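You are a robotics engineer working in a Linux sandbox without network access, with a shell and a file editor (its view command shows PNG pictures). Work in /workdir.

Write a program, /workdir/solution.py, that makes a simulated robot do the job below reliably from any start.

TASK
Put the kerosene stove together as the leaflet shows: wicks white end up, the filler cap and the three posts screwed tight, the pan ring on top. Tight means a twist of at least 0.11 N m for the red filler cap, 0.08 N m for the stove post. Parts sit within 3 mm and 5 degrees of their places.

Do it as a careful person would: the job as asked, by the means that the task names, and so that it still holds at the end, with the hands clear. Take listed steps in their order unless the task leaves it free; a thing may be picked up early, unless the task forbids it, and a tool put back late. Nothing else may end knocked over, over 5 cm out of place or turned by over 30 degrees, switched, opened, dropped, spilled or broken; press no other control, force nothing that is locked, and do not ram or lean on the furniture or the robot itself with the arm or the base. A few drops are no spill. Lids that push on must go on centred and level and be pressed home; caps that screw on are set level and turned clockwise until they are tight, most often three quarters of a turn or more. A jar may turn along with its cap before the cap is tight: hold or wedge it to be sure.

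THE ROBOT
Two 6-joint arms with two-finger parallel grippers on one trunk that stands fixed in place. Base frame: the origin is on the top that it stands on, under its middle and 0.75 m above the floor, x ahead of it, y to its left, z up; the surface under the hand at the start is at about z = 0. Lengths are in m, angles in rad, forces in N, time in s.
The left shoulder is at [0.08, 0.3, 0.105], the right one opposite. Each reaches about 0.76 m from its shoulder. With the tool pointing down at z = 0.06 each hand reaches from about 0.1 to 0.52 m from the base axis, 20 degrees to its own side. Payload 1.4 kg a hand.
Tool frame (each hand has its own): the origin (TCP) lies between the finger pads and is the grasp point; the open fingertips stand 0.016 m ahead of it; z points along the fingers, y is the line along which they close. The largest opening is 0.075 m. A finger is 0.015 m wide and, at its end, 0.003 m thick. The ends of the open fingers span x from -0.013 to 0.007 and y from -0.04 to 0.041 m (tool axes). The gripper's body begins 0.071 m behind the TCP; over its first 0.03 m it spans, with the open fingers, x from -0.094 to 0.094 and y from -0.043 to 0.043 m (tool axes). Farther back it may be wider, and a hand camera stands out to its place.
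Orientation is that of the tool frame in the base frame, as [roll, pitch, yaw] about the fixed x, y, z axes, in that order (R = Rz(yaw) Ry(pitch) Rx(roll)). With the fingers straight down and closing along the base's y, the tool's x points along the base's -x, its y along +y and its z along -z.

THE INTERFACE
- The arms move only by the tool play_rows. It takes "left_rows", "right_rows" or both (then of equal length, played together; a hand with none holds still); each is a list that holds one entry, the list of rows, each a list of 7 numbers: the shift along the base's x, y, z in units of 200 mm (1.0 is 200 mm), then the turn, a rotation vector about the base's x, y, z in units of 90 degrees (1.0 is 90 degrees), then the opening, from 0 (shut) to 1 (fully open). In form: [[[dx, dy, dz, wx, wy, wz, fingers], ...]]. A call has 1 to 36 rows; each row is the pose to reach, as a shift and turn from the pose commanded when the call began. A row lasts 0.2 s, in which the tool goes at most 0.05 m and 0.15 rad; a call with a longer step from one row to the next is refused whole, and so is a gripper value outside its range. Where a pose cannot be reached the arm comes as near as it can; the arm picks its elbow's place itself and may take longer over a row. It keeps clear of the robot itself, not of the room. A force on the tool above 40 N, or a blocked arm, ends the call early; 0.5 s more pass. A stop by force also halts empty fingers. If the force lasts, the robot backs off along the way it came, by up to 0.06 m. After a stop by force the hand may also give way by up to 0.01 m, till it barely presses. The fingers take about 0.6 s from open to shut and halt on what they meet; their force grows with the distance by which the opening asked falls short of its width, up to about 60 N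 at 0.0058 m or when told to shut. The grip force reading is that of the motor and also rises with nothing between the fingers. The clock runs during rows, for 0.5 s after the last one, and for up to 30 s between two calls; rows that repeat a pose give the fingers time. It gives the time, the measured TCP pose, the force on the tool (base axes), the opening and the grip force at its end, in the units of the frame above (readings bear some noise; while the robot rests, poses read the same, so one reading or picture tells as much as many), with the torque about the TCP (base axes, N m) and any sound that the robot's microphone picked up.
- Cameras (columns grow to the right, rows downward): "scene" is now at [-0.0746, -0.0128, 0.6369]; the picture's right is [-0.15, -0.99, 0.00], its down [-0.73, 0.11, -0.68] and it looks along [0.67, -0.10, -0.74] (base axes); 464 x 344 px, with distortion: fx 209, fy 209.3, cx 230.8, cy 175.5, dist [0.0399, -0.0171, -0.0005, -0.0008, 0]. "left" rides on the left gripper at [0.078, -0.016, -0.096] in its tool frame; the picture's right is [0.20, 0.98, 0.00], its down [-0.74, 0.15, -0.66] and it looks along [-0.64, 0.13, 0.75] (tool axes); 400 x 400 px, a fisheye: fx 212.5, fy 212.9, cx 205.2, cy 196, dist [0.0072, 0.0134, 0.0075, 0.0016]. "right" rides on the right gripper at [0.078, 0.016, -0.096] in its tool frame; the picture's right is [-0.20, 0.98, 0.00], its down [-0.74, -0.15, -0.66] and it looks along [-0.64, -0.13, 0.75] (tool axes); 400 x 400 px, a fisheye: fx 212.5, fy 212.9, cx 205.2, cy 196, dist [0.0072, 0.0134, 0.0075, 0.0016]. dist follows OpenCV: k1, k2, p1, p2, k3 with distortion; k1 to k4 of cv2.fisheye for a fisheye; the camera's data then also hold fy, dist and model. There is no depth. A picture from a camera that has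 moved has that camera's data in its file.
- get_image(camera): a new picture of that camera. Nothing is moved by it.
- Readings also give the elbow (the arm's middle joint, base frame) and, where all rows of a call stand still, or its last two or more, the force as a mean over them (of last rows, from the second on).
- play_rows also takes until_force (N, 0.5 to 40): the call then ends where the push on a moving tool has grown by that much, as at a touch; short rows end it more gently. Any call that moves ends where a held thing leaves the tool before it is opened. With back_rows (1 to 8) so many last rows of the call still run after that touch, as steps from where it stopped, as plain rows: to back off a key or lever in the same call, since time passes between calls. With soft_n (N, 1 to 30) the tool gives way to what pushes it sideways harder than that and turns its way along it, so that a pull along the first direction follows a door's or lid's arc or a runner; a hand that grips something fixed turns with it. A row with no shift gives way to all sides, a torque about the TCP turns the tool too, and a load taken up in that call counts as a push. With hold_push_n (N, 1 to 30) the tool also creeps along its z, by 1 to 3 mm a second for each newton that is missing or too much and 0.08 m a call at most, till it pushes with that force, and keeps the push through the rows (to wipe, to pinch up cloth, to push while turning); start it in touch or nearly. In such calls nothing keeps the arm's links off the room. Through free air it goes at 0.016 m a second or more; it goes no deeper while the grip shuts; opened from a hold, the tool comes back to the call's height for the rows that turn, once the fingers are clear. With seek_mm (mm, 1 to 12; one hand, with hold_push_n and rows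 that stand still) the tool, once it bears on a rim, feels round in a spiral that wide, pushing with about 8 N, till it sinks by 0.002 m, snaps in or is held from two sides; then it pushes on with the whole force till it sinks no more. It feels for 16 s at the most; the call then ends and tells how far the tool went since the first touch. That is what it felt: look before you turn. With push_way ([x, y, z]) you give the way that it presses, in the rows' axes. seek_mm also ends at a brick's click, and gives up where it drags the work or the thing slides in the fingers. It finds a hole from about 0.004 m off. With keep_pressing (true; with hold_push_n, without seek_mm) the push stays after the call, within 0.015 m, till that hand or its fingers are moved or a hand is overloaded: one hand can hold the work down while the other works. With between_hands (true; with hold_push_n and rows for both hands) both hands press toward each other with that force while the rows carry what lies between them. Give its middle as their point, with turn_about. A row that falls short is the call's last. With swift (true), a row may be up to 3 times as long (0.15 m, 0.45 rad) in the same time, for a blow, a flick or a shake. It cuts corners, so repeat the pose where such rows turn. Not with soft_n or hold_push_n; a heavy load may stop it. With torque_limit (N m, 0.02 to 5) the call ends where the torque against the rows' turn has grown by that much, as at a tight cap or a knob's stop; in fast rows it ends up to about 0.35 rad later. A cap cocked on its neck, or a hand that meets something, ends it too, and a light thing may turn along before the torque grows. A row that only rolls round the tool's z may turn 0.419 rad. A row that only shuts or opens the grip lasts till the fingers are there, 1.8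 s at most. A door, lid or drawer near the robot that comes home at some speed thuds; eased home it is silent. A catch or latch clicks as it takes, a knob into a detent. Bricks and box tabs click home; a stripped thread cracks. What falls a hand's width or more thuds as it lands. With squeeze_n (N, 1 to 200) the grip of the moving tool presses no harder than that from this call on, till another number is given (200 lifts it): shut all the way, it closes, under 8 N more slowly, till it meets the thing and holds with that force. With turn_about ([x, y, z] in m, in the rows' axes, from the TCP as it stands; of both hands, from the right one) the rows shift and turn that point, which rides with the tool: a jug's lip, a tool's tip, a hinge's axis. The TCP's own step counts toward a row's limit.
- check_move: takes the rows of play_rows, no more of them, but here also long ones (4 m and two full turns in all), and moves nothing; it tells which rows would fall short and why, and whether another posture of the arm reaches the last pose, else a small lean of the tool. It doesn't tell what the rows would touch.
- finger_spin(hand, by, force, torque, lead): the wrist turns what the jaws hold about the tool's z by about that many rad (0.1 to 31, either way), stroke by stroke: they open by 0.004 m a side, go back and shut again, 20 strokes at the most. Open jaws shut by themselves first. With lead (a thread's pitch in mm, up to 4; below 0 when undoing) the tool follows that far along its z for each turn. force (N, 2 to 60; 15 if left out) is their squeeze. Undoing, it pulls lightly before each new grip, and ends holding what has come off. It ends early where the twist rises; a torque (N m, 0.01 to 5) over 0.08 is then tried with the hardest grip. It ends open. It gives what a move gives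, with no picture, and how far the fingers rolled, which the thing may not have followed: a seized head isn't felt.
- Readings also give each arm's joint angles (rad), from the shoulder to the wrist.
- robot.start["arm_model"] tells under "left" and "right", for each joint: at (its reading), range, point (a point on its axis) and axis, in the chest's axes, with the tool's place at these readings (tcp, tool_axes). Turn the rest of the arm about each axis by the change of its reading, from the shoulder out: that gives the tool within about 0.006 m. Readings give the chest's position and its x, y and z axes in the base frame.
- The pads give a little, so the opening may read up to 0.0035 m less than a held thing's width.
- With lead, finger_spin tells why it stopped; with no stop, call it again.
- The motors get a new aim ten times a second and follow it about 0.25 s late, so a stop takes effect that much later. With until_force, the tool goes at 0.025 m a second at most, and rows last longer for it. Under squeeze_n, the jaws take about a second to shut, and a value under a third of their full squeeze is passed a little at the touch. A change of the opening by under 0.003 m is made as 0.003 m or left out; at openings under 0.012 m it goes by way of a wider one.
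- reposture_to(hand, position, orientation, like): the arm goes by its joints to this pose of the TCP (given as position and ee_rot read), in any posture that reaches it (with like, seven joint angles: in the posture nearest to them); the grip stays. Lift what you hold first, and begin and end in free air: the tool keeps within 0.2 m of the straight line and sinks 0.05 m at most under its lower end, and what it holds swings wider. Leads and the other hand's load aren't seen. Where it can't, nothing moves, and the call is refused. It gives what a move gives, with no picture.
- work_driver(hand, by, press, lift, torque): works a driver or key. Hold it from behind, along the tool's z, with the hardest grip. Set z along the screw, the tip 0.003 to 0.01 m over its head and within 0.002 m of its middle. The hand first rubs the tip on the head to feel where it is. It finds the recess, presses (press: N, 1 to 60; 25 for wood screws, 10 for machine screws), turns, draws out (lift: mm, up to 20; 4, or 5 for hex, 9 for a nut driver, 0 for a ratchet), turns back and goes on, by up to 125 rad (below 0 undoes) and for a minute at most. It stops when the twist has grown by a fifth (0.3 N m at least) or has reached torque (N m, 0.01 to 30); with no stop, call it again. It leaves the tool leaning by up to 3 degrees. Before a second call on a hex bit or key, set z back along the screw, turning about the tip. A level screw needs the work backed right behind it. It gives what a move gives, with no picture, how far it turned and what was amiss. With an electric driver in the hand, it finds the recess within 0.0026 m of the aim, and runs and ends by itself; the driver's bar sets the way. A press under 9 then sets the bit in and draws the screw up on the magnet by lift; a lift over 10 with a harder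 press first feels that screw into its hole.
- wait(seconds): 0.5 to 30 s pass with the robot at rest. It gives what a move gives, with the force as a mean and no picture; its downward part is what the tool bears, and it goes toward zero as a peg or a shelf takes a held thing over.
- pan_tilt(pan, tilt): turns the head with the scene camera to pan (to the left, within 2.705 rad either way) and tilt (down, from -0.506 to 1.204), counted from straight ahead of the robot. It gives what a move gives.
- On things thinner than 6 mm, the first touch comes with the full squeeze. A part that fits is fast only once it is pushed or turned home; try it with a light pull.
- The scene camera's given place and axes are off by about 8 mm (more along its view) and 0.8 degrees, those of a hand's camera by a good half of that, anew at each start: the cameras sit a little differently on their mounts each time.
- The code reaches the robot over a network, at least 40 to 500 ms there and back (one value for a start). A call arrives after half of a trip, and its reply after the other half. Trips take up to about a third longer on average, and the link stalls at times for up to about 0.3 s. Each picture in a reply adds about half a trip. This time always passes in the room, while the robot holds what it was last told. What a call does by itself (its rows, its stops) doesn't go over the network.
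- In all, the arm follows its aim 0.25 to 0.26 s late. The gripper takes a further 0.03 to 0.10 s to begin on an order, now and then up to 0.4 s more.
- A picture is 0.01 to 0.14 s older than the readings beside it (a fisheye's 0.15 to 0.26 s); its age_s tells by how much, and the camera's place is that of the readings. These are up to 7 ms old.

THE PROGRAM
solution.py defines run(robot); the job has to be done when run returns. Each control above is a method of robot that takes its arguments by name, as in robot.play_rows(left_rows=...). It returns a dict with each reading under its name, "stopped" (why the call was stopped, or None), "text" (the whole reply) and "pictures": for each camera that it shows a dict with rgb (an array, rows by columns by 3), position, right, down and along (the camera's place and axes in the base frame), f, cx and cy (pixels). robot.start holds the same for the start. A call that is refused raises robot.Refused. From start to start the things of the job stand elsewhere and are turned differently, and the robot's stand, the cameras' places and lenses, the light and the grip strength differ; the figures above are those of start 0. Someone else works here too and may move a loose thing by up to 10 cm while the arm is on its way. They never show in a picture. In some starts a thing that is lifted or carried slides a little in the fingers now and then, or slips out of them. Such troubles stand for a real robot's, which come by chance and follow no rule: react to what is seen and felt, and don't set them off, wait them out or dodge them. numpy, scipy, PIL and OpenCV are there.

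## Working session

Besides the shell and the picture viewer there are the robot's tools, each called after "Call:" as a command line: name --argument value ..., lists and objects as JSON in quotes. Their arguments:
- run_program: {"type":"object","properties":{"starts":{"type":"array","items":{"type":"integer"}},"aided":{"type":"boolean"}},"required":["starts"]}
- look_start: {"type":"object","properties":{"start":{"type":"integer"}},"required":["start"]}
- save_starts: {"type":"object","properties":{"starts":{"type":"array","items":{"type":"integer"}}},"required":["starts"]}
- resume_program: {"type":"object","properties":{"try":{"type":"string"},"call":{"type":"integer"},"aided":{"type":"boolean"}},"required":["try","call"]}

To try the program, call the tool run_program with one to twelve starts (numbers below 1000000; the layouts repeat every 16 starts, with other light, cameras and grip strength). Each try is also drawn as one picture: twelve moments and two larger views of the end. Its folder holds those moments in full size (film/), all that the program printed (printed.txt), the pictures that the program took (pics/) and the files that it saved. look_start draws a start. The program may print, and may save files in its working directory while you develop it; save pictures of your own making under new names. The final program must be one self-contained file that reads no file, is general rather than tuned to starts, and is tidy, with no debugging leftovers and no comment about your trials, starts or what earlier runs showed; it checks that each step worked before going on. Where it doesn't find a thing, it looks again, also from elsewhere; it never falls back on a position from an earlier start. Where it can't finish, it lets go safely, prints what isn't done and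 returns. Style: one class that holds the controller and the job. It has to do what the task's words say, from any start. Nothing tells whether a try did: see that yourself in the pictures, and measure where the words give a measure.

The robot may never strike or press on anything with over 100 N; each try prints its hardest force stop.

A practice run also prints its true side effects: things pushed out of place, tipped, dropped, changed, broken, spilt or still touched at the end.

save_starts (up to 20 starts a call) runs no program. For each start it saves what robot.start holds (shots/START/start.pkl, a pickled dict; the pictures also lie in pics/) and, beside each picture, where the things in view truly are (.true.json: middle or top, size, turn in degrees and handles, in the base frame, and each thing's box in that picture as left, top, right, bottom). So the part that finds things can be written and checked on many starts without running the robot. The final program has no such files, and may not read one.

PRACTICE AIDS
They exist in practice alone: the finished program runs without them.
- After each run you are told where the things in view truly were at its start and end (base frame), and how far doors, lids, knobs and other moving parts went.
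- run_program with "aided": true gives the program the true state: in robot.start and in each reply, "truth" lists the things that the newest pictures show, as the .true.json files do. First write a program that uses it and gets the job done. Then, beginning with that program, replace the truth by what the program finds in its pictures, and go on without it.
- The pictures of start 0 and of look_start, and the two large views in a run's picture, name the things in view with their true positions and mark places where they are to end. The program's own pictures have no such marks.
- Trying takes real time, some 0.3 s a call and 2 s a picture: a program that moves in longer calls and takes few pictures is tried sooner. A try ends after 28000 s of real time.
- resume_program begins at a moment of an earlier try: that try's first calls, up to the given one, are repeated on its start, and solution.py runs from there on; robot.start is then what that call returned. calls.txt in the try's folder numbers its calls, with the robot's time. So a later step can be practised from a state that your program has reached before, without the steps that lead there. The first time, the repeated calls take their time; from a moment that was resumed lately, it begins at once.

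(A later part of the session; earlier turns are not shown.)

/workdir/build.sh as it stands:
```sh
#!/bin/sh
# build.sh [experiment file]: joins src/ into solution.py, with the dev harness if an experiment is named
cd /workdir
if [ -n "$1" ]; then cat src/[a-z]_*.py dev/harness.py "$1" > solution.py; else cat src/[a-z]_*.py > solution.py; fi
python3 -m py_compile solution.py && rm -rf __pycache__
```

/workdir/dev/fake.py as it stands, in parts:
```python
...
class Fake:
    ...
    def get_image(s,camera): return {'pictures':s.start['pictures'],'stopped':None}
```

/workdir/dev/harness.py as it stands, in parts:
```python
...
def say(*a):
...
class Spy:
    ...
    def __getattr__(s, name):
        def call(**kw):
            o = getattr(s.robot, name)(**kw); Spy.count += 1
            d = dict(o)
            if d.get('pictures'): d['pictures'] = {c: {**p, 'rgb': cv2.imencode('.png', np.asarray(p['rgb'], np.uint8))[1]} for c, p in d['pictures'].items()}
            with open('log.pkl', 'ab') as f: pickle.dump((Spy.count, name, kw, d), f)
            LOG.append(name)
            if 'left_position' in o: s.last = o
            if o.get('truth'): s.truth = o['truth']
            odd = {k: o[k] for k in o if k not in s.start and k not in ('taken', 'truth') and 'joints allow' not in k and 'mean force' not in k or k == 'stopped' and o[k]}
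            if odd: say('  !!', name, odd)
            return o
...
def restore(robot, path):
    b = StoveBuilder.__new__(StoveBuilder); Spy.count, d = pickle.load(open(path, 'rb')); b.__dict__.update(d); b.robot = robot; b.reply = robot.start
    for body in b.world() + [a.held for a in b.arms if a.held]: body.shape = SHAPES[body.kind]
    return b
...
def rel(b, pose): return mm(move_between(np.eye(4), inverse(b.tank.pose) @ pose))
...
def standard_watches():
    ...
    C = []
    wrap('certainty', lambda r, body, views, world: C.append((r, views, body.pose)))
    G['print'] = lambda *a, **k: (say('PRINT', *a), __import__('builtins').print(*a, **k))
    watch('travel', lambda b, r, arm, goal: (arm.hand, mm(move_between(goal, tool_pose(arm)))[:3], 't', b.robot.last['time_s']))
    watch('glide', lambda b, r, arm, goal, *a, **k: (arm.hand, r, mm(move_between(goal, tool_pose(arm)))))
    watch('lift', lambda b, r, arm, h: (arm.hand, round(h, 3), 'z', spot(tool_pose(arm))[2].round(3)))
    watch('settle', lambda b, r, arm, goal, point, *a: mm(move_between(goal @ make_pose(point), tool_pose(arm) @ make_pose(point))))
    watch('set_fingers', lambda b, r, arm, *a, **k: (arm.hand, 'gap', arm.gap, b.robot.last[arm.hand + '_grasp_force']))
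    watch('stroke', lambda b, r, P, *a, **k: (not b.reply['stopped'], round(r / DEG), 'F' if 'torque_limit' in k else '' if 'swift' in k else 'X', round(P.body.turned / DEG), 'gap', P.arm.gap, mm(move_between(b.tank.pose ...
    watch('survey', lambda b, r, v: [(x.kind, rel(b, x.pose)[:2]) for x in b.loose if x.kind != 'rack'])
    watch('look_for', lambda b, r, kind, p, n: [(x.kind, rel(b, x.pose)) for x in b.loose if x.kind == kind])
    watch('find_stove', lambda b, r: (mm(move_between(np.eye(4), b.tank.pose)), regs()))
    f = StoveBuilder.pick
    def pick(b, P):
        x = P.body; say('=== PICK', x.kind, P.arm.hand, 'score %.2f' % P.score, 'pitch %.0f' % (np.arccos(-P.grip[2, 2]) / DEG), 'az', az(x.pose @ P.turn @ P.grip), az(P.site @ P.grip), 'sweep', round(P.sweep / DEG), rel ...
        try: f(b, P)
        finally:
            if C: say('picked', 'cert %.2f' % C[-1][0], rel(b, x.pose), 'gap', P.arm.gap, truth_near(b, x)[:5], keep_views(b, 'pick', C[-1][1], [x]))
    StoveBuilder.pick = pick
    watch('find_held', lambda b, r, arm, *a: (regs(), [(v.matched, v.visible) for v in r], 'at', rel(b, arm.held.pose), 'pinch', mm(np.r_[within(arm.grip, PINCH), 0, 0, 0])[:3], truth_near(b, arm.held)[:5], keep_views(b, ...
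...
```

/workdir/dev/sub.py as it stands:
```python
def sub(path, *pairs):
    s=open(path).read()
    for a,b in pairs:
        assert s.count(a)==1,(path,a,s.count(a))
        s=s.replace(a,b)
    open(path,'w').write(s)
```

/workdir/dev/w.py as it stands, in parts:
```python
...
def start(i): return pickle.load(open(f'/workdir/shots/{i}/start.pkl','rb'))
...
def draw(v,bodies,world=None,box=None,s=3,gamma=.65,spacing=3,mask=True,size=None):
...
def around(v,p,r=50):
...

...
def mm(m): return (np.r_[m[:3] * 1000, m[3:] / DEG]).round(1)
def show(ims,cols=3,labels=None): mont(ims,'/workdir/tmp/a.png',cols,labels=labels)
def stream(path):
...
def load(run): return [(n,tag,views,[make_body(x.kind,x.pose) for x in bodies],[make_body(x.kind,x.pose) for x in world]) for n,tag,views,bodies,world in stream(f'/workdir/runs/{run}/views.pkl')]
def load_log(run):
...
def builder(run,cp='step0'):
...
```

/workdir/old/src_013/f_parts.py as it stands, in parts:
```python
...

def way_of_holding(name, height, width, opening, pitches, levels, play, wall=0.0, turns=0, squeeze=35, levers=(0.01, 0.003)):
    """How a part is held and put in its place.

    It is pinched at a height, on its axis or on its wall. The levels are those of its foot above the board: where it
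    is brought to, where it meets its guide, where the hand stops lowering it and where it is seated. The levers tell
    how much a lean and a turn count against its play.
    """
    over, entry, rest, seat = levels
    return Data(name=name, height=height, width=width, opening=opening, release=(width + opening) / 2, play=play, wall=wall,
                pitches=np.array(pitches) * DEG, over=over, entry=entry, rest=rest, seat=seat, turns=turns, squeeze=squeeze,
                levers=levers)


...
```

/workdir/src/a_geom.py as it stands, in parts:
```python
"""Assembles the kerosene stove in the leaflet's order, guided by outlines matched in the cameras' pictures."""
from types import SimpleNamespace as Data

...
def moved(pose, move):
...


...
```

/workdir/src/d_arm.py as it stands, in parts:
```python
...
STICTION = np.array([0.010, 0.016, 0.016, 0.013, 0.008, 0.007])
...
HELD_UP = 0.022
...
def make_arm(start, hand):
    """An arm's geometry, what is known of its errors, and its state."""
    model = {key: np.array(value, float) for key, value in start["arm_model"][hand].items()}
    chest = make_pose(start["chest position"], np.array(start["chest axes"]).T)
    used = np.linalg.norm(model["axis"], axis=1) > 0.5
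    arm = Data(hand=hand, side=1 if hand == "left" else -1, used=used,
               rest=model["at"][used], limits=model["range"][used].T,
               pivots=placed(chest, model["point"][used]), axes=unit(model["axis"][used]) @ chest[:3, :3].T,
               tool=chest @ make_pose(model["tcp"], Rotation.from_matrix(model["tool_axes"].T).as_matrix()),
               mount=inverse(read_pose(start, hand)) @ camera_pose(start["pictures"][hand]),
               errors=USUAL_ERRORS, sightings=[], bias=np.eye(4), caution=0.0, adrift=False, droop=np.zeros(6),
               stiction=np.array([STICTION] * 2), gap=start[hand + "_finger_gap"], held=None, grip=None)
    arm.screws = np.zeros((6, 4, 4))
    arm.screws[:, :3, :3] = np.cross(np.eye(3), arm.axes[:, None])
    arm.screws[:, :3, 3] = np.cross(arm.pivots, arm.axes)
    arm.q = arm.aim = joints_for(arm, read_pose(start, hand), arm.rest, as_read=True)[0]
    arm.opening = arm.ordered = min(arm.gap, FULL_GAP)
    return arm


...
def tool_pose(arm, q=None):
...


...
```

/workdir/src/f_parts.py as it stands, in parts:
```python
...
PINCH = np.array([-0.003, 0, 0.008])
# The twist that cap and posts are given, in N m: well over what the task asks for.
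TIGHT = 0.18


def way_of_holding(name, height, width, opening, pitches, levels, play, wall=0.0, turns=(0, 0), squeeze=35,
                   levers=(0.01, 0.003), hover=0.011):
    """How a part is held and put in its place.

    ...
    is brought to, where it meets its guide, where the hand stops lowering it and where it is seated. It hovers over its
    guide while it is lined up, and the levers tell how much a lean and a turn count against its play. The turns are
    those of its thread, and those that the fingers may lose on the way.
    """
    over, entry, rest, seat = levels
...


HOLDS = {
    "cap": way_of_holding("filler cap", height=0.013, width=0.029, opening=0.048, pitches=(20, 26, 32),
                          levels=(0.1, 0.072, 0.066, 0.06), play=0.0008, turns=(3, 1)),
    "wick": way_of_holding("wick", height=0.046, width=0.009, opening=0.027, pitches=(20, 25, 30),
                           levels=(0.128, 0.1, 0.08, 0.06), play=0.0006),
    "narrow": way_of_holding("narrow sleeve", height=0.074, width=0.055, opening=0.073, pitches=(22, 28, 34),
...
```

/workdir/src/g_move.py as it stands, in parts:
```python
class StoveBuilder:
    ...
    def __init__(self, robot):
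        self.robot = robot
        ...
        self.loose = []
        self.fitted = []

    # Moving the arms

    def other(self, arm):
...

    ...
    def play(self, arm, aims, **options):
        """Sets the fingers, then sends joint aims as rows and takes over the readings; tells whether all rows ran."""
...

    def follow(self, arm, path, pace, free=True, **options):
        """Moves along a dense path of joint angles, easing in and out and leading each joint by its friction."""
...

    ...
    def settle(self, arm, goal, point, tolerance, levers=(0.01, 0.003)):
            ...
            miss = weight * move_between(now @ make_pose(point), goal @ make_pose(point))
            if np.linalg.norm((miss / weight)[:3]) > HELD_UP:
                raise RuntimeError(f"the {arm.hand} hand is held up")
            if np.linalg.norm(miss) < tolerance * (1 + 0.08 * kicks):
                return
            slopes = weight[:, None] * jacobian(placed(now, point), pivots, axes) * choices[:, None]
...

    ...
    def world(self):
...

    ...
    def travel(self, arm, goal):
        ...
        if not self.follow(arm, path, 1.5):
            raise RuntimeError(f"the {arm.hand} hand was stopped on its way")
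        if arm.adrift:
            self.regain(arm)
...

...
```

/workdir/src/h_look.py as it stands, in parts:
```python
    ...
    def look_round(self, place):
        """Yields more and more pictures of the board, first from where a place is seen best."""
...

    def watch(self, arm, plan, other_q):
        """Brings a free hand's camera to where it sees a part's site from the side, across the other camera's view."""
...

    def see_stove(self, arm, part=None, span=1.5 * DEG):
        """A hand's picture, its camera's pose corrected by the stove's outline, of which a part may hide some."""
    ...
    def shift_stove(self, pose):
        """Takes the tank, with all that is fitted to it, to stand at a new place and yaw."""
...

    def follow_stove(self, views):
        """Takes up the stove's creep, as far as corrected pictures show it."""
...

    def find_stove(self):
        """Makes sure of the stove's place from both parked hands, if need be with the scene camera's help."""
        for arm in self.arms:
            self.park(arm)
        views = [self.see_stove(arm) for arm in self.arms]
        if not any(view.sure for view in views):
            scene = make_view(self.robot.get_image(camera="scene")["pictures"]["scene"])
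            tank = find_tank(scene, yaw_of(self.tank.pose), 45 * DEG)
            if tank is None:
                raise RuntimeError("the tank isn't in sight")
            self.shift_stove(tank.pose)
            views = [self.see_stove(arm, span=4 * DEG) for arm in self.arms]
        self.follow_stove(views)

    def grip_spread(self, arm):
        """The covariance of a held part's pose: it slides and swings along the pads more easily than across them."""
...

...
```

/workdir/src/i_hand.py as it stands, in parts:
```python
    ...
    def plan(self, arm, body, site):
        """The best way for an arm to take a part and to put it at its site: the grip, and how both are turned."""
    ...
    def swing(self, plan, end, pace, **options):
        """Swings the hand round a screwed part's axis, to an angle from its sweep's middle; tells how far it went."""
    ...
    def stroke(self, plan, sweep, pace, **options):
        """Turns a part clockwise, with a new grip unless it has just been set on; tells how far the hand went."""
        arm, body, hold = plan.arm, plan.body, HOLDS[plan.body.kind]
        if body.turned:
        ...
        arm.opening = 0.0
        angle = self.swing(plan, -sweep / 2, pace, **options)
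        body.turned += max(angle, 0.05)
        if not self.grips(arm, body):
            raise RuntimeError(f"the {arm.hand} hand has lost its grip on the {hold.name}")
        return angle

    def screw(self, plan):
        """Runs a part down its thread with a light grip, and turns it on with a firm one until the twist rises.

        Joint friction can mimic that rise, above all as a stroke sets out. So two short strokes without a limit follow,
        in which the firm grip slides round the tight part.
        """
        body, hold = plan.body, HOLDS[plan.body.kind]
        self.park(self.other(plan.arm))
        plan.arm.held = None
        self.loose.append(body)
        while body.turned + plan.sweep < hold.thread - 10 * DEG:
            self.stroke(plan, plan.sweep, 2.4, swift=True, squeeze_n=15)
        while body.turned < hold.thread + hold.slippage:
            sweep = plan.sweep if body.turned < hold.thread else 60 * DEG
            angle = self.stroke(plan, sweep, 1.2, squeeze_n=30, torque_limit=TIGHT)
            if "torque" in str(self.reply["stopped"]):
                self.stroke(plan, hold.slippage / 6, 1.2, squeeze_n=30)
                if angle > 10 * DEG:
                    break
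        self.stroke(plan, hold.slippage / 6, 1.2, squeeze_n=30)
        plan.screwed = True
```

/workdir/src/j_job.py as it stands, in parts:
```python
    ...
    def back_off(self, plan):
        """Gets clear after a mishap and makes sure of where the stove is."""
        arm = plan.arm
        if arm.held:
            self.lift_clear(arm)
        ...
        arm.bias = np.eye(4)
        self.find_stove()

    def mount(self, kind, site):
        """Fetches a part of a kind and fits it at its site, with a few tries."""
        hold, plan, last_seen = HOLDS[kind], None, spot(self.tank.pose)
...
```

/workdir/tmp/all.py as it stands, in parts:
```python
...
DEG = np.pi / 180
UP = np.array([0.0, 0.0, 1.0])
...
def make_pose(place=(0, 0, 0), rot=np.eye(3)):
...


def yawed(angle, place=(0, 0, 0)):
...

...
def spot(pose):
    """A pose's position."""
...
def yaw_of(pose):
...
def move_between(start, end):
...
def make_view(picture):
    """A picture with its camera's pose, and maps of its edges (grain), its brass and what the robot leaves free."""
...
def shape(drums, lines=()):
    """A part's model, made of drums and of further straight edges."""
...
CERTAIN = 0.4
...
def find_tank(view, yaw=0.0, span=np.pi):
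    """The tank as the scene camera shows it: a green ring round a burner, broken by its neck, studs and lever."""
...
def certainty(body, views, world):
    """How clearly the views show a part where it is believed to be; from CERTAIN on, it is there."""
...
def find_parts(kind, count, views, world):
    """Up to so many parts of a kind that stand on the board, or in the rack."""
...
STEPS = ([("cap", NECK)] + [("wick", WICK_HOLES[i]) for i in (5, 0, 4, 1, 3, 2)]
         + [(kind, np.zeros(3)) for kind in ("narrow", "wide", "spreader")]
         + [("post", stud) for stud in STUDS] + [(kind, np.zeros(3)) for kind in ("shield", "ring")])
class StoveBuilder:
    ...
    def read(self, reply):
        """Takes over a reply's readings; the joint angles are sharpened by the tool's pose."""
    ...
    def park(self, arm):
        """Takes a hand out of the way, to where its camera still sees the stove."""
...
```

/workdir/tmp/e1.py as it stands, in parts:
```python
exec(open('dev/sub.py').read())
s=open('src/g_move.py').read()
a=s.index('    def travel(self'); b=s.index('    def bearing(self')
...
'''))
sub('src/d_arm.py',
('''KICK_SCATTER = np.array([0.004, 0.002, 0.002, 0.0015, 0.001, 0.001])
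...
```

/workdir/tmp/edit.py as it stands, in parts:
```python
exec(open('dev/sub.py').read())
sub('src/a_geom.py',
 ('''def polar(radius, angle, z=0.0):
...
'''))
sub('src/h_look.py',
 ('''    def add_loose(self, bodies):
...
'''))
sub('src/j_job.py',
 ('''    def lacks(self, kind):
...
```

```bash
cd /workdir && cat > dev/g49.py <<'EOF'
# find_tank on the last film frame of each run, against the start picture
exec(open('/workdir/dev/w.py').read())
for d in sorted(glob.glob('/workdir/runs/027_*')):
    st=next(stream(d+'/log.pkl')); pic=st['pictures']['scene']; t0=find_tank(make_view(pic))
    f=sorted(glob.glob(d+'/film/*.png'))[-1]; im=cv2.imread(f)[...,::-1]
    if im.shape!=pic['rgb'].shape: print('shape',im.shape,pic['rgb'].shape); im=cv2.resize(im,pic['rgb'].shape[1::-1],interpolation=cv2.INTER_AREA)
    t1=find_tank(make_view({**pic,'rgb':im}),yaw_of(t0.pose),45*DEG)
    print(d[-3:],None if t1 is None else mm(move_between(t0.pose,t1.pose))[[0,1,5]],flush=True)
EOF
OMP_NUM_THREADS=1 python3 dev/g49.py; cat tmp/g46?.txt
```

```text
shape (400, 640, 3) (344, 464, 3)
112 [-26.6 -21.7  41.1]
shape (400, 640, 3) (344, 464, 3)
113 [ -2.3 -16.7 -10.6]
shape (400, 640, 3) (344, 464, 3)
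114 [-1.  19.6  4.3]
shape (400, 640, 3) (344, 464, 3)
115 [-14.7  21.9 -49.5]
shape (400, 640, 3) (344, 464, 3)
116 [-26.1 -17.8  38.3]
shape (400, 640, 3) (344, 464, 3)
117 [5.5 6.  4.3]
shape (400, 640, 3) (344, 464, 3)
118 [-27.5 -23.7  45.7]
shape (400, 640, 3) (344, 464, 3)
119 [-23.5  -7.5  45.4]
shape (400, 640, 3) (344, 464, 3)
124 [-23.7  -8.8 -38.4]
shape (400, 640, 3) (344, 464, 3)
125 [-12.3  20.7  15. ]
shape (400, 640, 3) (344, 464, 3)
126 [-12.9  17.8 -49. ]
shape (400, 640, 3) (344, 464, 3)
127 [ 7.8 -2.8 -6.7]
027_start118 675 675
```

```bash
cd /workdir && cat > dev/g49.py <<'EOF'
# find_tank on the last film frame of each run (warped to the scene camera), against the first frame
exec(open('/workdir/dev/w.py').read())
ims=[]
for d in sorted(glob.glob('/workdir/runs/027_*')):
    st=next(stream(d+'/log.pkl')); pic=st['pictures']['scene']; F=sorted(glob.glob(d+'/film/*.png')); a=cv2.imread(F[0])[...,::-1]; b=cv2.imread(F[-1])[...,::-1]
    S=cv2.SIFT_create(); m=np.zeros((344,464),np.uint8); m[110:290,120:350]=1
    k1,d1=S.detectAndCompute(cv2.cvtColor(a,7),None); k2,d2=S.detectAndCompute(cv2.cvtColor(np.asarray(pic['rgb']),7),m)
    M=[x for x,y in cv2.BFMatcher().knnMatch(d1,d2,k=2) if x.distance<.75*y.distance]
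    H,ok=cv2.findHomography(np.float32([k1[x.queryIdx].pt for x in M]),np.float32([k2[x.trainIdx].pt for x in M]),cv2.RANSAC,1.5)
    A,B=[cv2.warpPerspective(cv2.GaussianBlur(x,(0,0),.6),H,(464,344)) for x in (a,b)]
    t0=find_tank(make_view({**pic,'rgb':A}),0,45*DEG); v=make_view({**pic,'rgb':B}); t1=find_tank(v,yaw_of(t0.pose),45*DEG)
    print(d[-3:],ok.sum(),None if t1 is None else mm(move_between(t0.pose,t1.pose))[[0,1,5]],flush=True)
    if t1 is not None: ims.append(draw(v,[t1],None,around(v,spot(t1.pose)+.08*UP,55),size=260))
show(ims,6)
EOF
OMP_NUM_THREADS=1 python3 dev/g49.py; cat tmp/g46?.txt
```

```text
112 177 [-22.9   4.4  35.4]
113 262 [-30.1  -9.5  43.1]
114 223 [-29.9  -7.2  49.4]
115 164 [-39.2 -10.6  35.2]
116 240 [-31.7  -3.5  42.6]
117 253 [-0.9  0.4 -0.2]
118 289 [-37.2 -14.   37.8]
119 147 [-33.9  -6.6  33.9]
124 185 [-29.2 -18.4  35.3]
125 339 [-21.9   5.4  45.7]
126 288 [-34.9 -13.3  34.4]
127 161 [  7.3  -5.2 -10.5]
027_start117 687 687
027_start118 675 675
```

View /workdir/tmp/a.png

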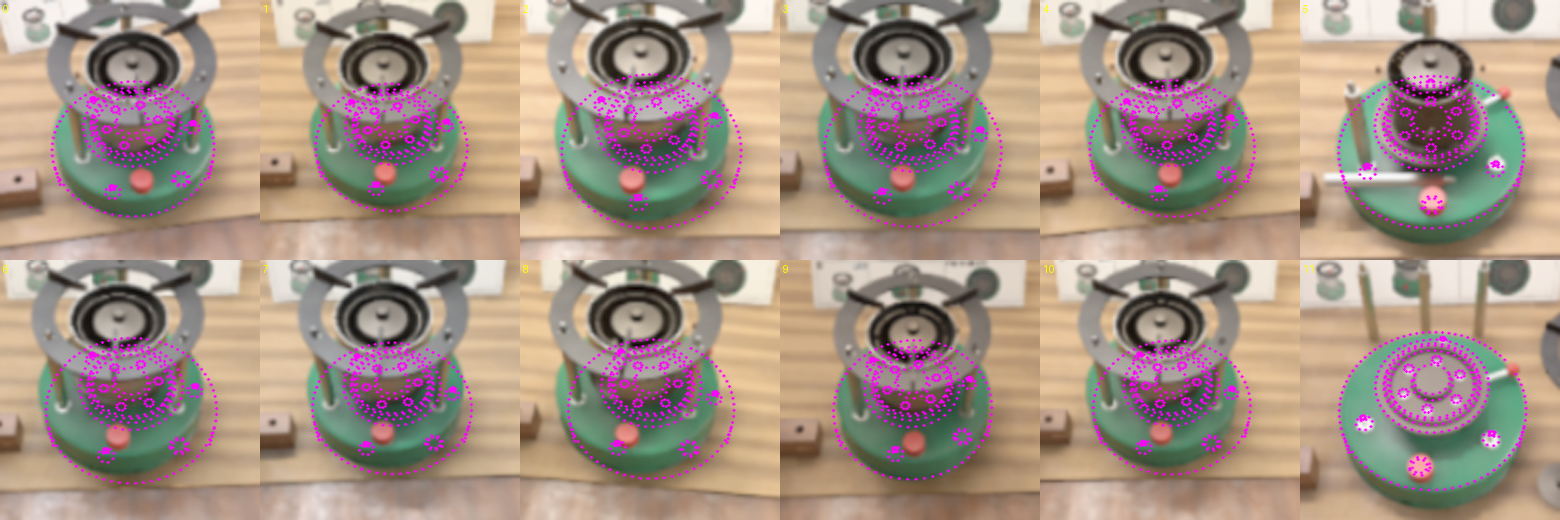

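```bash
cd /workdir && cat > tmp/e2.py <<'EOF'
exec(open('dev/sub.py').read())
s=open('src/h_look.py').read()
a=s.index('    def find_stove(self'); b=s.index('    def grip_spread(self')
new='''    def find_stove(self):
        """Makes sure of the stove's place: the parked hands judge between the scene camera's and the believed one."""
        for arm in self.arms:
            self.park(arm)
        scene = make_view(self.robot.get_image(camera="scene")["pictures"]["scene"])
        guesses = []
        for pose in [tank.pose for tank in (find_tank(scene, yaw_of(self.tank.pose), 45 * DEG), self.tank) if tank]:
            self.shift_stove(pose)
            views = [self.see_stove(arm, span=2.5 * DEG) for arm in self.arms]
            guesses.append(Data(pose=pose, views=views, matched=sum(view.matched for view in views if view.sure)))
        best = max(guesses, key=lambda guess: guess.matched)
        self.shift_stove(best.pose)
        self.follow_stove(best.views)

'''
open('src/h_look.py','w').write(s[:a]+new+s[b:])
EOF
python3 tmp/e2.py; cat > dev/g50.py <<'EOF'
# find_stove's two hypotheses on recorded parked views: the believed pose against ones that are turned or shifted
exec(open('/workdir/dev/w.py').read())
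import re
for run in sys.argv[1:]:
    calls=[int(re.match(r'\[(\d+)',l)[1]) for l in open(f'/workdir/runs/{run}/log.txt') if ' find_stove ' in l]
    if not calls: continue
    cps=[(int(re.match(r'\[(\d+)',l)[1]),l.split()[-1]) for l in open(f'/workdir/runs/{run}/log.txt') if ' checkpoint ' in l]
    st,L=load_log(run)
    for n in (calls[1:2] if '127' in run else calls[:1]):
        b=builder(run,[c for k,c in cps if k<=n][-1]); pics={}
        for k,name,kw,o in L:
            if k>n: break
            if name=='get_image': pics[kw['camera']]=o
            else: last=o
        b.read(last); b.robot=Data(get_image=lambda camera:pics[camera]); T=b.tank.pose; out=[]
        for dx,dy,da in [(0,0,0),(2,-2,2),(7,-5,-11),(0,0,11),(0,0,20),(-30,-8,40)]:
            b.shift_stove(yawed(yaw_of(T)+da*DEG,spot(T)+np.array([dx,dy,0])/1000))
            V=[b.see_stove(a,span=2.5*DEG) for a in b.arms]; out.append(sum(v.matched for v in V if v.sure))
        print(run,n,len(b.fitted),out,flush=True)
EOF
OMP_NUM_THREADS=1 python3 dev/g50.py 027_start127 027_start112 027_start113 027_start114 027_start115 027_start116 027_start117 027_start119 026_start104 026_start108 026_start109; cat tmp/g46?.txt
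```

```text
027_start127 93 0 [257, 264, 289, 251, 253, 263]
027_start112 615 14 [603, 603, 455, 490, 424, 357]
027_start113 335 9 [430, 430, 398, 399, 375, 354]
027_start114 486 11 [486, 487, 446, 392, 394, 173]
027_start115 280 7 [405, 404, 366, 372, 330, 302]
027_start116 272 7 [401, 402, 378, 375, 352, 132]
027_start117 291 8 [453, 449, 414, 422, 391, 377]
027_start119 34 0 [519, 520, 476, 480, 444, 430]
026_start104 101 0 [508, 507, 451, 454, 419, 158]
026_start108 253 7 [404, 405, 375, 390, 348, 135]
026_start109 372 10 [505, 504, 477, 477, 456, 206]
027_start117 687 687
027_start118 675 675
```

```bash
cd /workdir && cat dev/drop.py | head -30; sed -n 24,30p runs/027_start127/calls.txt | cut -c1-150; grep -n "slippage\|TIGHT\|turns=" src/*.py | cut -c1-160; cat tmp/g46?.txt
```

```text
def experiment(robot):
    standard_watches()
    todo = open('/workdir/tmp/todo.txt').read().split('\n'); open('/workdir/tmp/todo.txt', 'w').write('\n'.join(todo[1:]))
    run, step, what, share, mode = todo[0].split(); share = float(share); say('TODO', todo[0])
    b = restore(robot, f'/workdir/runs/{run}/cp_step{step}.pkl'); kind = STEPS[int(step)][0]
    follow = StoveBuilder.follow; done = []
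    def weak(self, arm, path, pace, **k):
        if arm.held and pace == 1.5 and not done and arm.held.kind == what:
            done.append(1); real = self.robot
            def rows(**kw):
                R = kw[arm.hand + '_rows'][0]; n = int(share * len(R)); del R[n + 5:]
                for r in R[n:]: r[6] = 0.12
                say('rows', n, len(R)); o = real.play_rows(**kw); self.robot = real; self.read(o); arm.aim = arm.q; arm.opening = arm.ordered = 0.009; arm.held = None
                self.regain(arm); raise RuntimeError('let fall')
            self.robot = Data(play_rows=rows, Refused=real.Refused)
        return follow(self, arm, path, pace, **k)
    StoveBuilder.follow = weak
    if mode == 'look':
        plan = b.choose(kind, np.eye(4), spot(b.tank.pose), 0); b.pick(plan); b.lift_clear(plan.arm)
        try: b.put(plan)
        except RuntimeError as e: say(e)
        place = spot(tool_pose(plan.arm)); say('dropped at', place); b.back_off(plan); checkpoint(b, 'dropped'); robot.get_image(camera='scene')
        for views in b.look_round(place):
            if len(views) == 7: break
        print([t for t in robot.truth if NAMES.get(t['name']) == kind])
    else:
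        for kind, place in STEPS[int(step):int(step) + int(mode)]: b.mount(kind, make_pose(place * [1, 1, 0]))
24 48.2 s get_image
25 51.4 s play_rows
26 51.5 s get_image
27 78.1 s play_rows
28 78.9 s play_rows
29 81.7 s play_rows
30 84.9 s play_rows
src/f_parts.py:12:TIGHT = 0.18
src/f_parts.py:15:def way_of_holding(name, height, width, opening, pitches, levels, play, wall=0.0, turns=(0, 0), squeeze=35,
src/f_parts.py:27:                play=play, levers=levers, hover=hover, thread=turns[0] * 2 * np.pi, slippage=turns[1] * 2 * np.pi)
src/f_parts.py:32:                          levels=(0.1, 0.072, 0.066, 0.06), play=0.0008, turns=(3, 1)),
src/f_parts.py:42:                           levels=(0.105, 0.0765, 0.069, 0.0636), play=0.0007, turns=(4, 0.4)),
src/i_hand.py:188:        while body.turned < hold.thread + hold.slippage:
src/i_hand.py:190:            angle = self.stroke(plan, sweep, 1.2, squeeze_n=30, torque_limit=TIGHT)
src/i_hand.py:192:                self.stroke(plan, hold.slippage / 6, 1.2, squeeze_n=30)
src/i_hand.py:195:        self.stroke(plan, hold.slippage / 6, 1.2, squeeze_n=30)
027_start117 687 687
027_start118 675 675
027_start119 592 592
```

```bash
cd /workdir && cat > tmp/e3.py <<'EOF'
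exec(open('dev/sub.py').read())
s=open('src/i_hand.py').read()
a=s.index('    def screw(self')
new='''    def screw(self, plan):
        """Runs a part down its thread with a light grip, and turns it on with a firm one until it is tight.

        Joint friction can mimic the rise of the twist, above all as a stroke sets out. So a short stroke without a
        limit follows each rise: the grip slides round a tight part, and the twist can be read at the stroke's end.
        """
        arm, body, hold, squeeze = plan.arm, plan.body, HOLDS[plan.body.kind], 30
        self.park(self.other(arm))
        arm.held = None
        self.loose.append(body)
        while body.turned + plan.sweep < hold.thread - 10 * DEG:
            self.stroke(plan, plan.sweep, 2.4, swift=True, squeeze_n=15)
        for _ in range(12):
            sweep = plan.sweep if body.turned < hold.thread else 60 * DEG
            self.stroke(plan, sweep, 1.2, squeeze_n=squeeze, torque_limit=TWIST_RISE)
            if "torque" in str(self.reply["stopped"]):
                self.stroke(plan, 25 * DEG, 1.2, squeeze_n=squeeze)
                squeeze += 3
            if self.reply[arm.hand + "_moment"][2] > TIGHT:
                plan.screwed = True
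                return
        raise RuntimeError(f"the {hold.name} won't get tight")
'''
open('src/i_hand.py','w').write(s[:a]+new)
sub('src/i_hand.py',
('''        """Turns a part clockwise, with a new grip unless it has just been set on; tells how far the hand went."""
''','''        """Turns a part clockwise, with a new grip unless it has just been set on."""
'''),
('''        angle = self.swing(plan, -sweep / 2, pace, **options)
        body.turned += max(angle, 0.05)
''','''        body.turned += max(self.swing(plan, -sweep / 2, pace, **options), 0.05)
'''),
('''its grip on the {hold.name}")
        return angle
''','''its grip on the {hold.name}")
'''))
sub('src/f_parts.py',
('''# The twist that cap and posts are given, in N m: well over what the task asks for.
TIGHT = 0.18
''','''# In N m: the rise of the twist that ends a stroke, and the twist from which a cap or post surely is tight.
TWIST_RISE = 0.18
TIGHT = 0.22
'''),
('turns=(0, 0), squeeze=35','turns=0, squeeze=35'),
(''' against its play. The turns are
    those of its thread, and those that the fingers may lose on the way.
''',''' against its play. The turns are
    those of its thread.
'''),
('thread=turns[0] * 2 * np.pi, slippage=turns[1] * 2 * np.pi)','thread=turns * 2 * np.pi)'),
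('turns=(3, 1)','turns=3'),('turns=(4, 0.4)','turns=4'))
sub('src/g_move.py',
('''    def follow(self, arm, path''','''    def bump(self, arm):
        """Notes that a hand has met something, and gives the error to raise."""
        arm.bumped = True
        return RuntimeError(f"the {arm.hand} hand is held up")

    def follow(self, arm, path'''),
('''> HELD_UP:
                raise RuntimeError(f"the {arm.hand} hand is held up")
''','''> HELD_UP:
                raise self.bump(arm)
'''),
('''            raise RuntimeError(f"the {arm.hand} hand was stopped on its way")
''','''            raise self.bump(arm)
'''),
('''0.8)
            raise RuntimeError(f"the {arm.hand} hand is held up")
''','''0.8)
            raise self.bump(arm)
'''))
sub('src/d_arm.py',
('''caution=0.0, adrift=False, droop=np.zeros(6),
               stiction=np.array([STICTION] * 2), gap=start[hand + "_finger_gap"], held=None, grip=None)''',
'''caution=0.0, adrift=False, bumped=False,
               droop=np.zeros(6), stiction=np.array([STICTION] * 2), gap=start[hand + "_finger_gap"], held=None,
               grip=None)'''))
sub('src/h_look.py',
('''    def watch(self, arm''','''    def review(self, place):
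        """Looks at the larger parts round a place, and finds again those that have been moved."""
        views = max(islice(self.look_round(place), 4), key=len, default=[])
        for body in self.loose if views else ():
            near = np.hypot(*(spot(body.pose) - place)[:2]) < 0.25
            if near and body.shape.radius > 0.025 and certainty(body, views, self.world()) < CERTAIN / 2:
                for found in find_parts(body.kind, 1, views, [other for other in self.world() if other is not body]):
                    body.pose = found.pose

    def watch(self, arm'''))
sub('src/a_geom.py',('from types import','from itertools import islice\nfrom types import'))
sub('src/j_job.py',
('''        """Gets clear after a mishap and makes sure of where the stove is."""
        arm = plan.arm
''','''        """Gets clear after a mishap, and makes sure of where the stove is and of what a hand has met."""
        arm = plan.arm
'''))
EOF
python3 tmp/e3.py; cat tmp/g46?.txt
```

```text
027_start117 687 687
027_start112 706 706
027_start118 675 675
027_start119 592 592
```

```bash
cd /workdir && cat > tmp/e4.py <<'EOF'
exec(open('dev/sub.py').read())
sub('src/d_arm.py',
('''caution=0.0, adrift=False, bumped=False,
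               droop=np.zeros(6), stiction=np.array([STICTION] * 2), gap=start[hand + "_finger_gap"], held=None,
               grip=None)''','''caution=0.0, adrift=False, droop=np.zeros(6),
               stiction=np.array([STICTION] * 2), gap=start[hand + "_finger_gap"], held=None, grip=None)'''))
sub('src/g_move.py',
('''        """Notes that a hand has met something, and gives the error to raise."""
        arm.bumped = True
''','''        """Notes where a hand has met something, and gives the error to raise."""
        self.bumps.append(spot(tool_pose(arm)))
'''),
('''        self.fitted = []
''','''        self.fitted = []
        self.bumps = []
'''))
sub('src/j_job.py',
('''        self.find_stove()
''','''        self.find_stove()
        while self.bumps:
            self.review(self.bumps.pop())
'''))
sub('dev/harness.py',('b.robot = robot; b.reply = robot.start\n','b.robot = robot; b.reply = robot.start; b.bumps = []\n'),
("(not b.reply['stopped'], round(r / DEG), 'F'","(not b.reply['stopped'], round(b.reply[P.arm.hand + '_moment'][2] * 100), 'F'"),
("    watch('find_stove'","    watch('review', lambda b, r, p: [(x.kind, rel(b, x.pose)[:2]) for x in b.loose if x.shape.radius > .025])\n    watch('find_stove'"),
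("if k not in s.start and k not in ('taken', 'truth')","if k not in s.start and k not in ('taken', 'truth', 'stops so far')"))
EOF
python3 tmp/e4.py; cat > dev/steps.py <<'EOF'
def experiment(robot):
    standard_watches()
    todo = open('/workdir/tmp/todo.txt').read().split('\n'); open('/workdir/tmp/todo.txt', 'w').write('\n'.join(todo[1:]))
    run, step, count = todo[0].split(); say('TODO', todo[0])
    b = restore(robot, f'/workdir/runs/{run}/cp_step{step}.pkl')
    for kind, place in STEPS[int(step):int(step) + int(count)]: b.mount(kind, make_pose(place * [1, 1, 0]))
EOF
echo "027_start127 0 2" > tmp/todo.txt; ./build.sh dev/steps.py; awk 'length>120{print FILENAME": "FNR}' src/*.py
```

```text
(no output)
```

Call:
resume_program --try "027_start127" --call 26

```text
start 127: the program ran to its end; ended at 340 s after 131 calls; force stops 0; side effects: none; picture: runs/028_start127/film.png
truly, at the start (base frame, m): stove tank middle [0.27, 0.0, 0.064], turned -90.0 degrees; wick tube middle [0.21, 0.17, 0.066], turned -90.0 degrees; wick tube middle [0.21, 0.212, 0.066], turned -90.0 degrees; wick tube middle [0.21, 0.254, 0.066], turned -90.0 degrees; wick tube middle [0.21, 0.296, 0.066], turned -90.0 degrees; wide pierced sleeve middle [0.22, -0.355, 0.052], turned 0.0 degrees; wick tube middle [0.21, 0.338, 0.066], turned -90.0 degrees; narrow pierced sleeve middle [0.205, -0.245, 0.052], turned 0.0 degrees; black pan ring middle [0.39, -0.275, 0.02], turned -90.0 degrees; heat shield middle [0.334, 0.32, 0.056], turned 0.0 degrees; flame spreader middle [0.18, -0.165, 0.022], turned 0.0 degrees; red filler cap middle [0.315, 0.185, 0.017], turned 0.0 degrees; stove post middle [0.437, 0.08, 0.085], turned -90.0 degrees; stove post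 middle [0.437, 0.0, 0.085], turned -90.0 degrees; stove post middle [0.437, -0.08, 0.085], turned -90.0 degrees; kerosene stove board middle [0.415, 0.0, 0.029], turned -90.0 degrees
truly, at the end (base frame, m): stove tank middle [0.27, 0.001, 0.064], turned -90.0 degrees; wick tube middle [0.289, -0.031, 0.099], turned -109.0 degrees; wick tube middle [0.21, 0.212, 0.066], turned -90.0 degrees; wick tube middle [0.21, 0.38, 0.066], turned -90.0 degrees; wick tube middle [0.21, 0.254, 0.066], turned -90.0 degrees; wick tube middle [0.21, 0.296, 0.066], turned -90.0 degrees; wide pierced sleeve middle [0.22, -0.355, 0.052], turned 0.0 degrees; wick tube middle [0.21, 0.338, 0.066], turned -90.0 degrees; narrow pierced sleeve middle [0.205, -0.245, 0.052], turned 0.0 degrees; black pan ring middle [0.39, -0.275, 0.02], turned -90.0 degrees; heat shield middle [0.371, 0.282, 0.056], turned 0.0 degrees; flame spreader middle [0.18, -0.165, 0.022], turned 0.0 degrees; red filler cap middle [0.173, 0.001, 0.077], turned -50.0 degrees; stove post middle [0.437, 0.08, 0.085], turned -90.0 degrees; stove post middle [0.437, 0.0, 0.085], turned -90.0 degrees; stove post middle [0.437, -0.08, 0.085], turned -90.0 degrees
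calls 157 pics 26 real 411 cpu 15 MB 227
```

```bash
cd /workdir && sed 's/array//g; s/  */ /g' runs/028_start127/log.txt | cut -c1-170 | head -52; cat tmp/g46?.txt
```

```text
[0] TODO 027_start127 0 2
[26] checkpoint step0
[26] === PICK cap left score -1.85 pitch 32 az 20 -30 sweep 120 [ 45.1 184.8 -0. ] t 51.5
[27] travel calls 1 cpu 0.6 ('left', ([ 0.4, -0.9, 0.7]), 't', 56.8)
[29] glide calls 1 cpu 0.0 ('left', True, ([ 4.3, 1.4, 2.4, 0.8, -1.3, 0.2]))
[38] settle calls 9 cpu 0.0 [ 2.7 0.8 1.4 1.4 -0.3 -0.7]
[39] set_fingers calls 1 cpu 0.0 ('left', 'gap', 0.029, 30.3)
[39] picked cert 0.68 [ 46.1 184. -0.1 0. -0. 20.4] gap 0.029 
[40] lift calls 1 cpu 0.0 ('left', 0.045, 'z', 0.071)
[41] travel calls 1 cpu 0.0 ('right', ([ 1.8, -0.2, 2.3]), 't', 77.3)
[43] travel calls 1 cpu 0.7 ('left', ([ 0.2, 2.1, -6.4]), 't', 82.6)
[45] glide calls 1 cpu 0.0 ('left', True, ([ 0.4, 0.1, -0.6, 0.3, -0.2, 0. ]))
[47] find_held calls 2 cpu 0.6 ('reg 328/415 316/415 289/381 380/467', [(39, 39), (15, 15)], 'at', ([-98.9, 2.1, 82. , 0.5, -0.2, -30.1]), 'pinch', ([ 4.2, -0.2, 14. ]), 
[54] settle calls 7 cpu 0.0 [-0. 0.4 3.2 1.4 -1. 0.4]
[56] find_held calls 2 cpu 0.6 ('reg 294/395 381/472', [(34, 39), (15, 16)], 'at', ([-96.1, 0.1, 85.3, -0. , -1.4, -29.4]), 'pinch', ([ 4.4, -0.3, 13.8]), '', '')
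[58] settle calls 2 cpu 0.0 [-0.1 0.2 0.3 2. -0.6 0.6]
[60] glide calls 1 cpu 0.0 ('left', True, ([ 0.7, 0.2, 3.3, -0. , -1. , -0.5]))
[62] find_held calls 2 cpu 0.6 ('reg 189/261 350/437', [(39, 39), (14, 15)], 'at', ([-96.9, 0.2, 66.7, 0.4, -0.6, -30.6]), 'pinch', ([ 4.7, -0.1, 13.8]), '', '')
[62] put calls 22 cpu 3.0 ('t', 101.3)
[63] travel calls 1 cpu 0.4 ('right', ([-0.2, 0.8, -3.6]), 't', 106.9)
[64] stroke calls 1 cpu 0.0 (True, 9, '', 59, 'gap', 0.0293, ([ 0.9, 0.7, 6. , 0. , -0.2]), 't', 110.3)
[66] stroke calls 2 cpu 0.0 (True, 3, '', 178, 'gap', 0.029, ([ 0.2, -1.6, 4.4, -0.3, -0.6]), 't', 120.0)
[68] stroke calls 2 cpu 0.0 (True, 1, '', 298, 'gap', 0.029, ([ 0.5, -1.2, 3.4, 0. , -0.4]), 't', 130.0)
[70] stroke calls 2 cpu 0.0 (True, 2, '', 417, 'gap', 0.029, ([ 0.7, -1.6, 2.8, -0. , -0.3]), 't', 139.8)
[72] stroke calls 2 cpu 0.0 (True, 0, '', 537, 'gap', 0.0285, ([ 0.7, -1.7, 2.9, -0.1, -0.4]), 't', 149.5)
[74] stroke calls 2 cpu 0.0 (True, 4, '', 656, 'gap', 0.029, ([ 1.3, -1.4, 0.7, 0.1, -0.2]), 't', 159.3)
[76] stroke calls 2 cpu 0.0 (True, -2, '', 776, 'gap', 0.0293, ([ 0.8, -2.7, 1.4, -0.5, -0.7]), 't', 169.2)
[78] stroke calls 2 cpu 0.0 (True, 1, '', 896, 'gap', 0.0288, ([ 0.6, -2.2, 0.7, -0.6, -0.4]), 't', 179.0)
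[80] stroke calls 2 cpu 0.0 (True, -2, '', 1015, 'gap', 0.029, ([ 0.2, -0.8, -0. , -0.4, -0.2]), 't', 188.6)
[82] !! play_rows {'stopped': 'stopped in row 10 (left hand): the torque grew by the amount asked; the commanded pose is now the measured one', 'stopped in row 10 (left h
[82] stroke calls 2 cpu 0.0 (False, -21, 'F', 1042, 'gap', 0.029, ([ 1.5, -0.5, -0. , -0.5, -0.2]), 't', 197.6)
[84] stroke calls 2 cpu 0.0 (True, -2, 'X', 1067, 'gap', 0.0285, ([-0.1, 0.9, 0.7, 0. , -0.5]), 't', 204.2)
[86] !! play_rows {'stopped': 'stopped in row 7 (left hand): the torque grew by the amount asked; the commanded pose is now the measured one', 'stopped in row 7 (left han
[86] stroke calls 2 cpu 0.0 (False, -11, 'F', 1074, 'gap', 0.0285, ([-0.1, 0.6, -0.1, -0.3, 0.2]), 't', 210.5)
[88] stroke calls 2 cpu 0.0 (True, -1, 'X', 1098, 'gap', 0.0285, ([-0.5, 0.4, 0.6, -0.2, -0.4]), 't', 217.6)
[90] !! play_rows {'stopped': 'stopped in row 7 (left hand): the torque grew by the amount asked; the commanded pose is now the measured one', 'stopped in row 7 (left han
[90] stroke calls 2 cpu 0.0 (False, -14, 'F', 1103, 'gap', 0.0285, ([-0.5, -0.8, -0.2, -0.4, -0.3]), 't', 222.6)
[92] stroke calls 2 cpu 0.0 (True, 3, 'X', 1128, 'gap', 0.029, ([-0.3, 1. , 1. , 0.2, -0.2]), 't', 229.4)
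[94] stroke calls 2 cpu 0.0 (True, 11, 'F', 1188, 'gap', 0.0288, ([ 0.7, 0.4, 0.1, -0. , -0.1]), 't', 237.7)
[96] stroke calls 2 cpu 0.0 (True, 22, 'F', 1246, 'gap', 0.0288, ([ 1.2, -1.5, 0.8, -0.3, -0.1]), 't', 246.7)
[98] stroke calls 2 cpu 0.0 (True, 22, 'F', 1304, 'gap', 0.0288, ([ 1.3, -1.3, 0.6, -0.2, -0.1]), 't', 255.2)
[100] stroke calls 2 cpu 0.0 (True, 38, 'F', 1362, 'gap', 0.0288, ([ 1.4, -1. , 0.6, -0.2, -0.1]), 't', 263.6)
[101] set_fingers calls 1 cpu 0.0 ('left', 'gap', 0.0387, 0.0)
[102] lift calls 1 cpu 0.0 ('left', 0.04, 'z', 0.127)
[104] SEAT cap reg 304/422 145/160 cert 0.72 [ 0.8 -0.4 -0.1 -0.4 -0.3 -0. ] mine [269.9 -2.4 -0.4] t 267.5 
[104] checkpoint step1
[104] === PICK wick left score 1.86 pitch 20 az -40 -60 sweep 0 [-58.5 170.2 27. ] t 267.5
[105] travel calls 1 cpu 0.7 ('left', ([ 2.6, -1.1, -0.3]), 't', 274.2)
[107] glide calls 1 cpu 0.0 ('left', True, ([ 0.5, -0.4, 2.3, -0.1, -0.8, 1.6]))
[107] settle calls 0 cpu 0.0 [ 0.7 -0.2 4.4 -0.1 -0.8 1.6]
[108] set_fingers calls 1 cpu 0.0 ('left', 'gap', 0.0088, 32.4)
[108] picked cert 1.34 [-57.2 169.7 27.1 0. 0. -39.6] gap 0.0088 
027_start117 687 687
027_start112 706 706
027_start113 640 640
027_start114 663 663
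027_start115 657 657
027_start118 675 675
027_start119 592 592
027_start124 650 650
027_start125 682 682
027_start126 628 628
```

```bash
cd /workdir && cat > dev/g51.py <<'EOF'
import glob,re,sys,pickle,numpy as np,collections
def stream(path):
    with open(path,'rb') as f:
        while True:
            try: yield pickle.load(f)
            except EOFError: return
D=collections.defaultdict(list)
for d in sorted(glob.glob('/workdir/runs/02[67]_*')+glob.glob('/workdir/runs/01[56]_*')):
    S={};kind=None
    for l in open(d+'/log.txt'):
        m=re.search(r'=== PICK (\w+) (\w+)',l)
        if m: kind,hand=m[1],m[2]
        m=re.match(r"\[(\d+)\] stroke calls \d+ cpu \S+ \((\w+), (-?\d+), '(\w?)', (\d+)",l)
        if m and m[2]=='True': S[int(m[1])]=(kind,m[4],int(m[5]),hand)
    for x in stream(d+'/log.pkl'):
        if isinstance(x,tuple) and x[0] in S: k,t,a,h=S[x[0]]; D[k,t].append((x[3][h+'_moment'][2],d[-12:],x[0],a))
for k,X in sorted(D.items()): print(k,len(X),np.percentile([x[0] for x in X],[0,1,10,25,50,90,99,100]).round(2),sorted(X)[-3:] if k[1]=='' else '')
print([x for x in D['post','F']][:40])
EOF
python3 dev/g51.py | cut -c1-900; cat tmp/g46?.txt | wc -l
```

```text
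('cap', '') 791 [-0.05 -0.03  0.    0.02  0.04  0.07  0.1   0.12] [(0.11, '/015_start41', 51, 209), (0.11, '027_start114', 61, 268), (0.12, '026_start110', 54, 208)]
('cap', 'F') 71 [-0.03 -0.03  0.    0.04  0.07  0.3   0.47  0.48] 
('cap', 'X') 109 [-0.03  0.01  0.15  0.2   0.27  0.42  0.74  0.83] 
('post', '') 2463 [-0.08 -0.03 -0.01  0.01  0.03  0.07  0.12  0.17] [(0.17, '/015_start34', 678, 1023), (0.17, '/015_start34', 686, 1256), (0.17, '/015_start44', 666, 83)]
('post', 'F') 15 [-0.1  -0.1  -0.07  0.02  0.09  0.16  0.17  0.17] 
('post', 'X') 300 [-0.03  0.08  0.21  0.25  0.3   0.37  0.43  0.45] 
[(0.03, '/015_start34', 625, 1468), (0.16, '/015_start34', 627, 1527), (0.15, '/015_start34', 629, 1585), (0.06, '/015_start44', 619, 1550), (0.12, '/015_start44', 625, 1637), (-0.03, '/016_start50', 588, 1500), (0.14, '/016_start58', 449, 1453), (0.16, '/016_start59', 660, 1503), (0.17, '/016_start59', 662, 1563), (0.14, '/016_start59', 664, 1622), (-0.09, '/016_start60', 599, 1496), (0.09, '/016_start62', 521, 1504), (0.01, '026_start106', 502, 1502), (-0.1, '026_start109', 603, 1500), (0.09, '027_start126', 497, 1500)]
11
```

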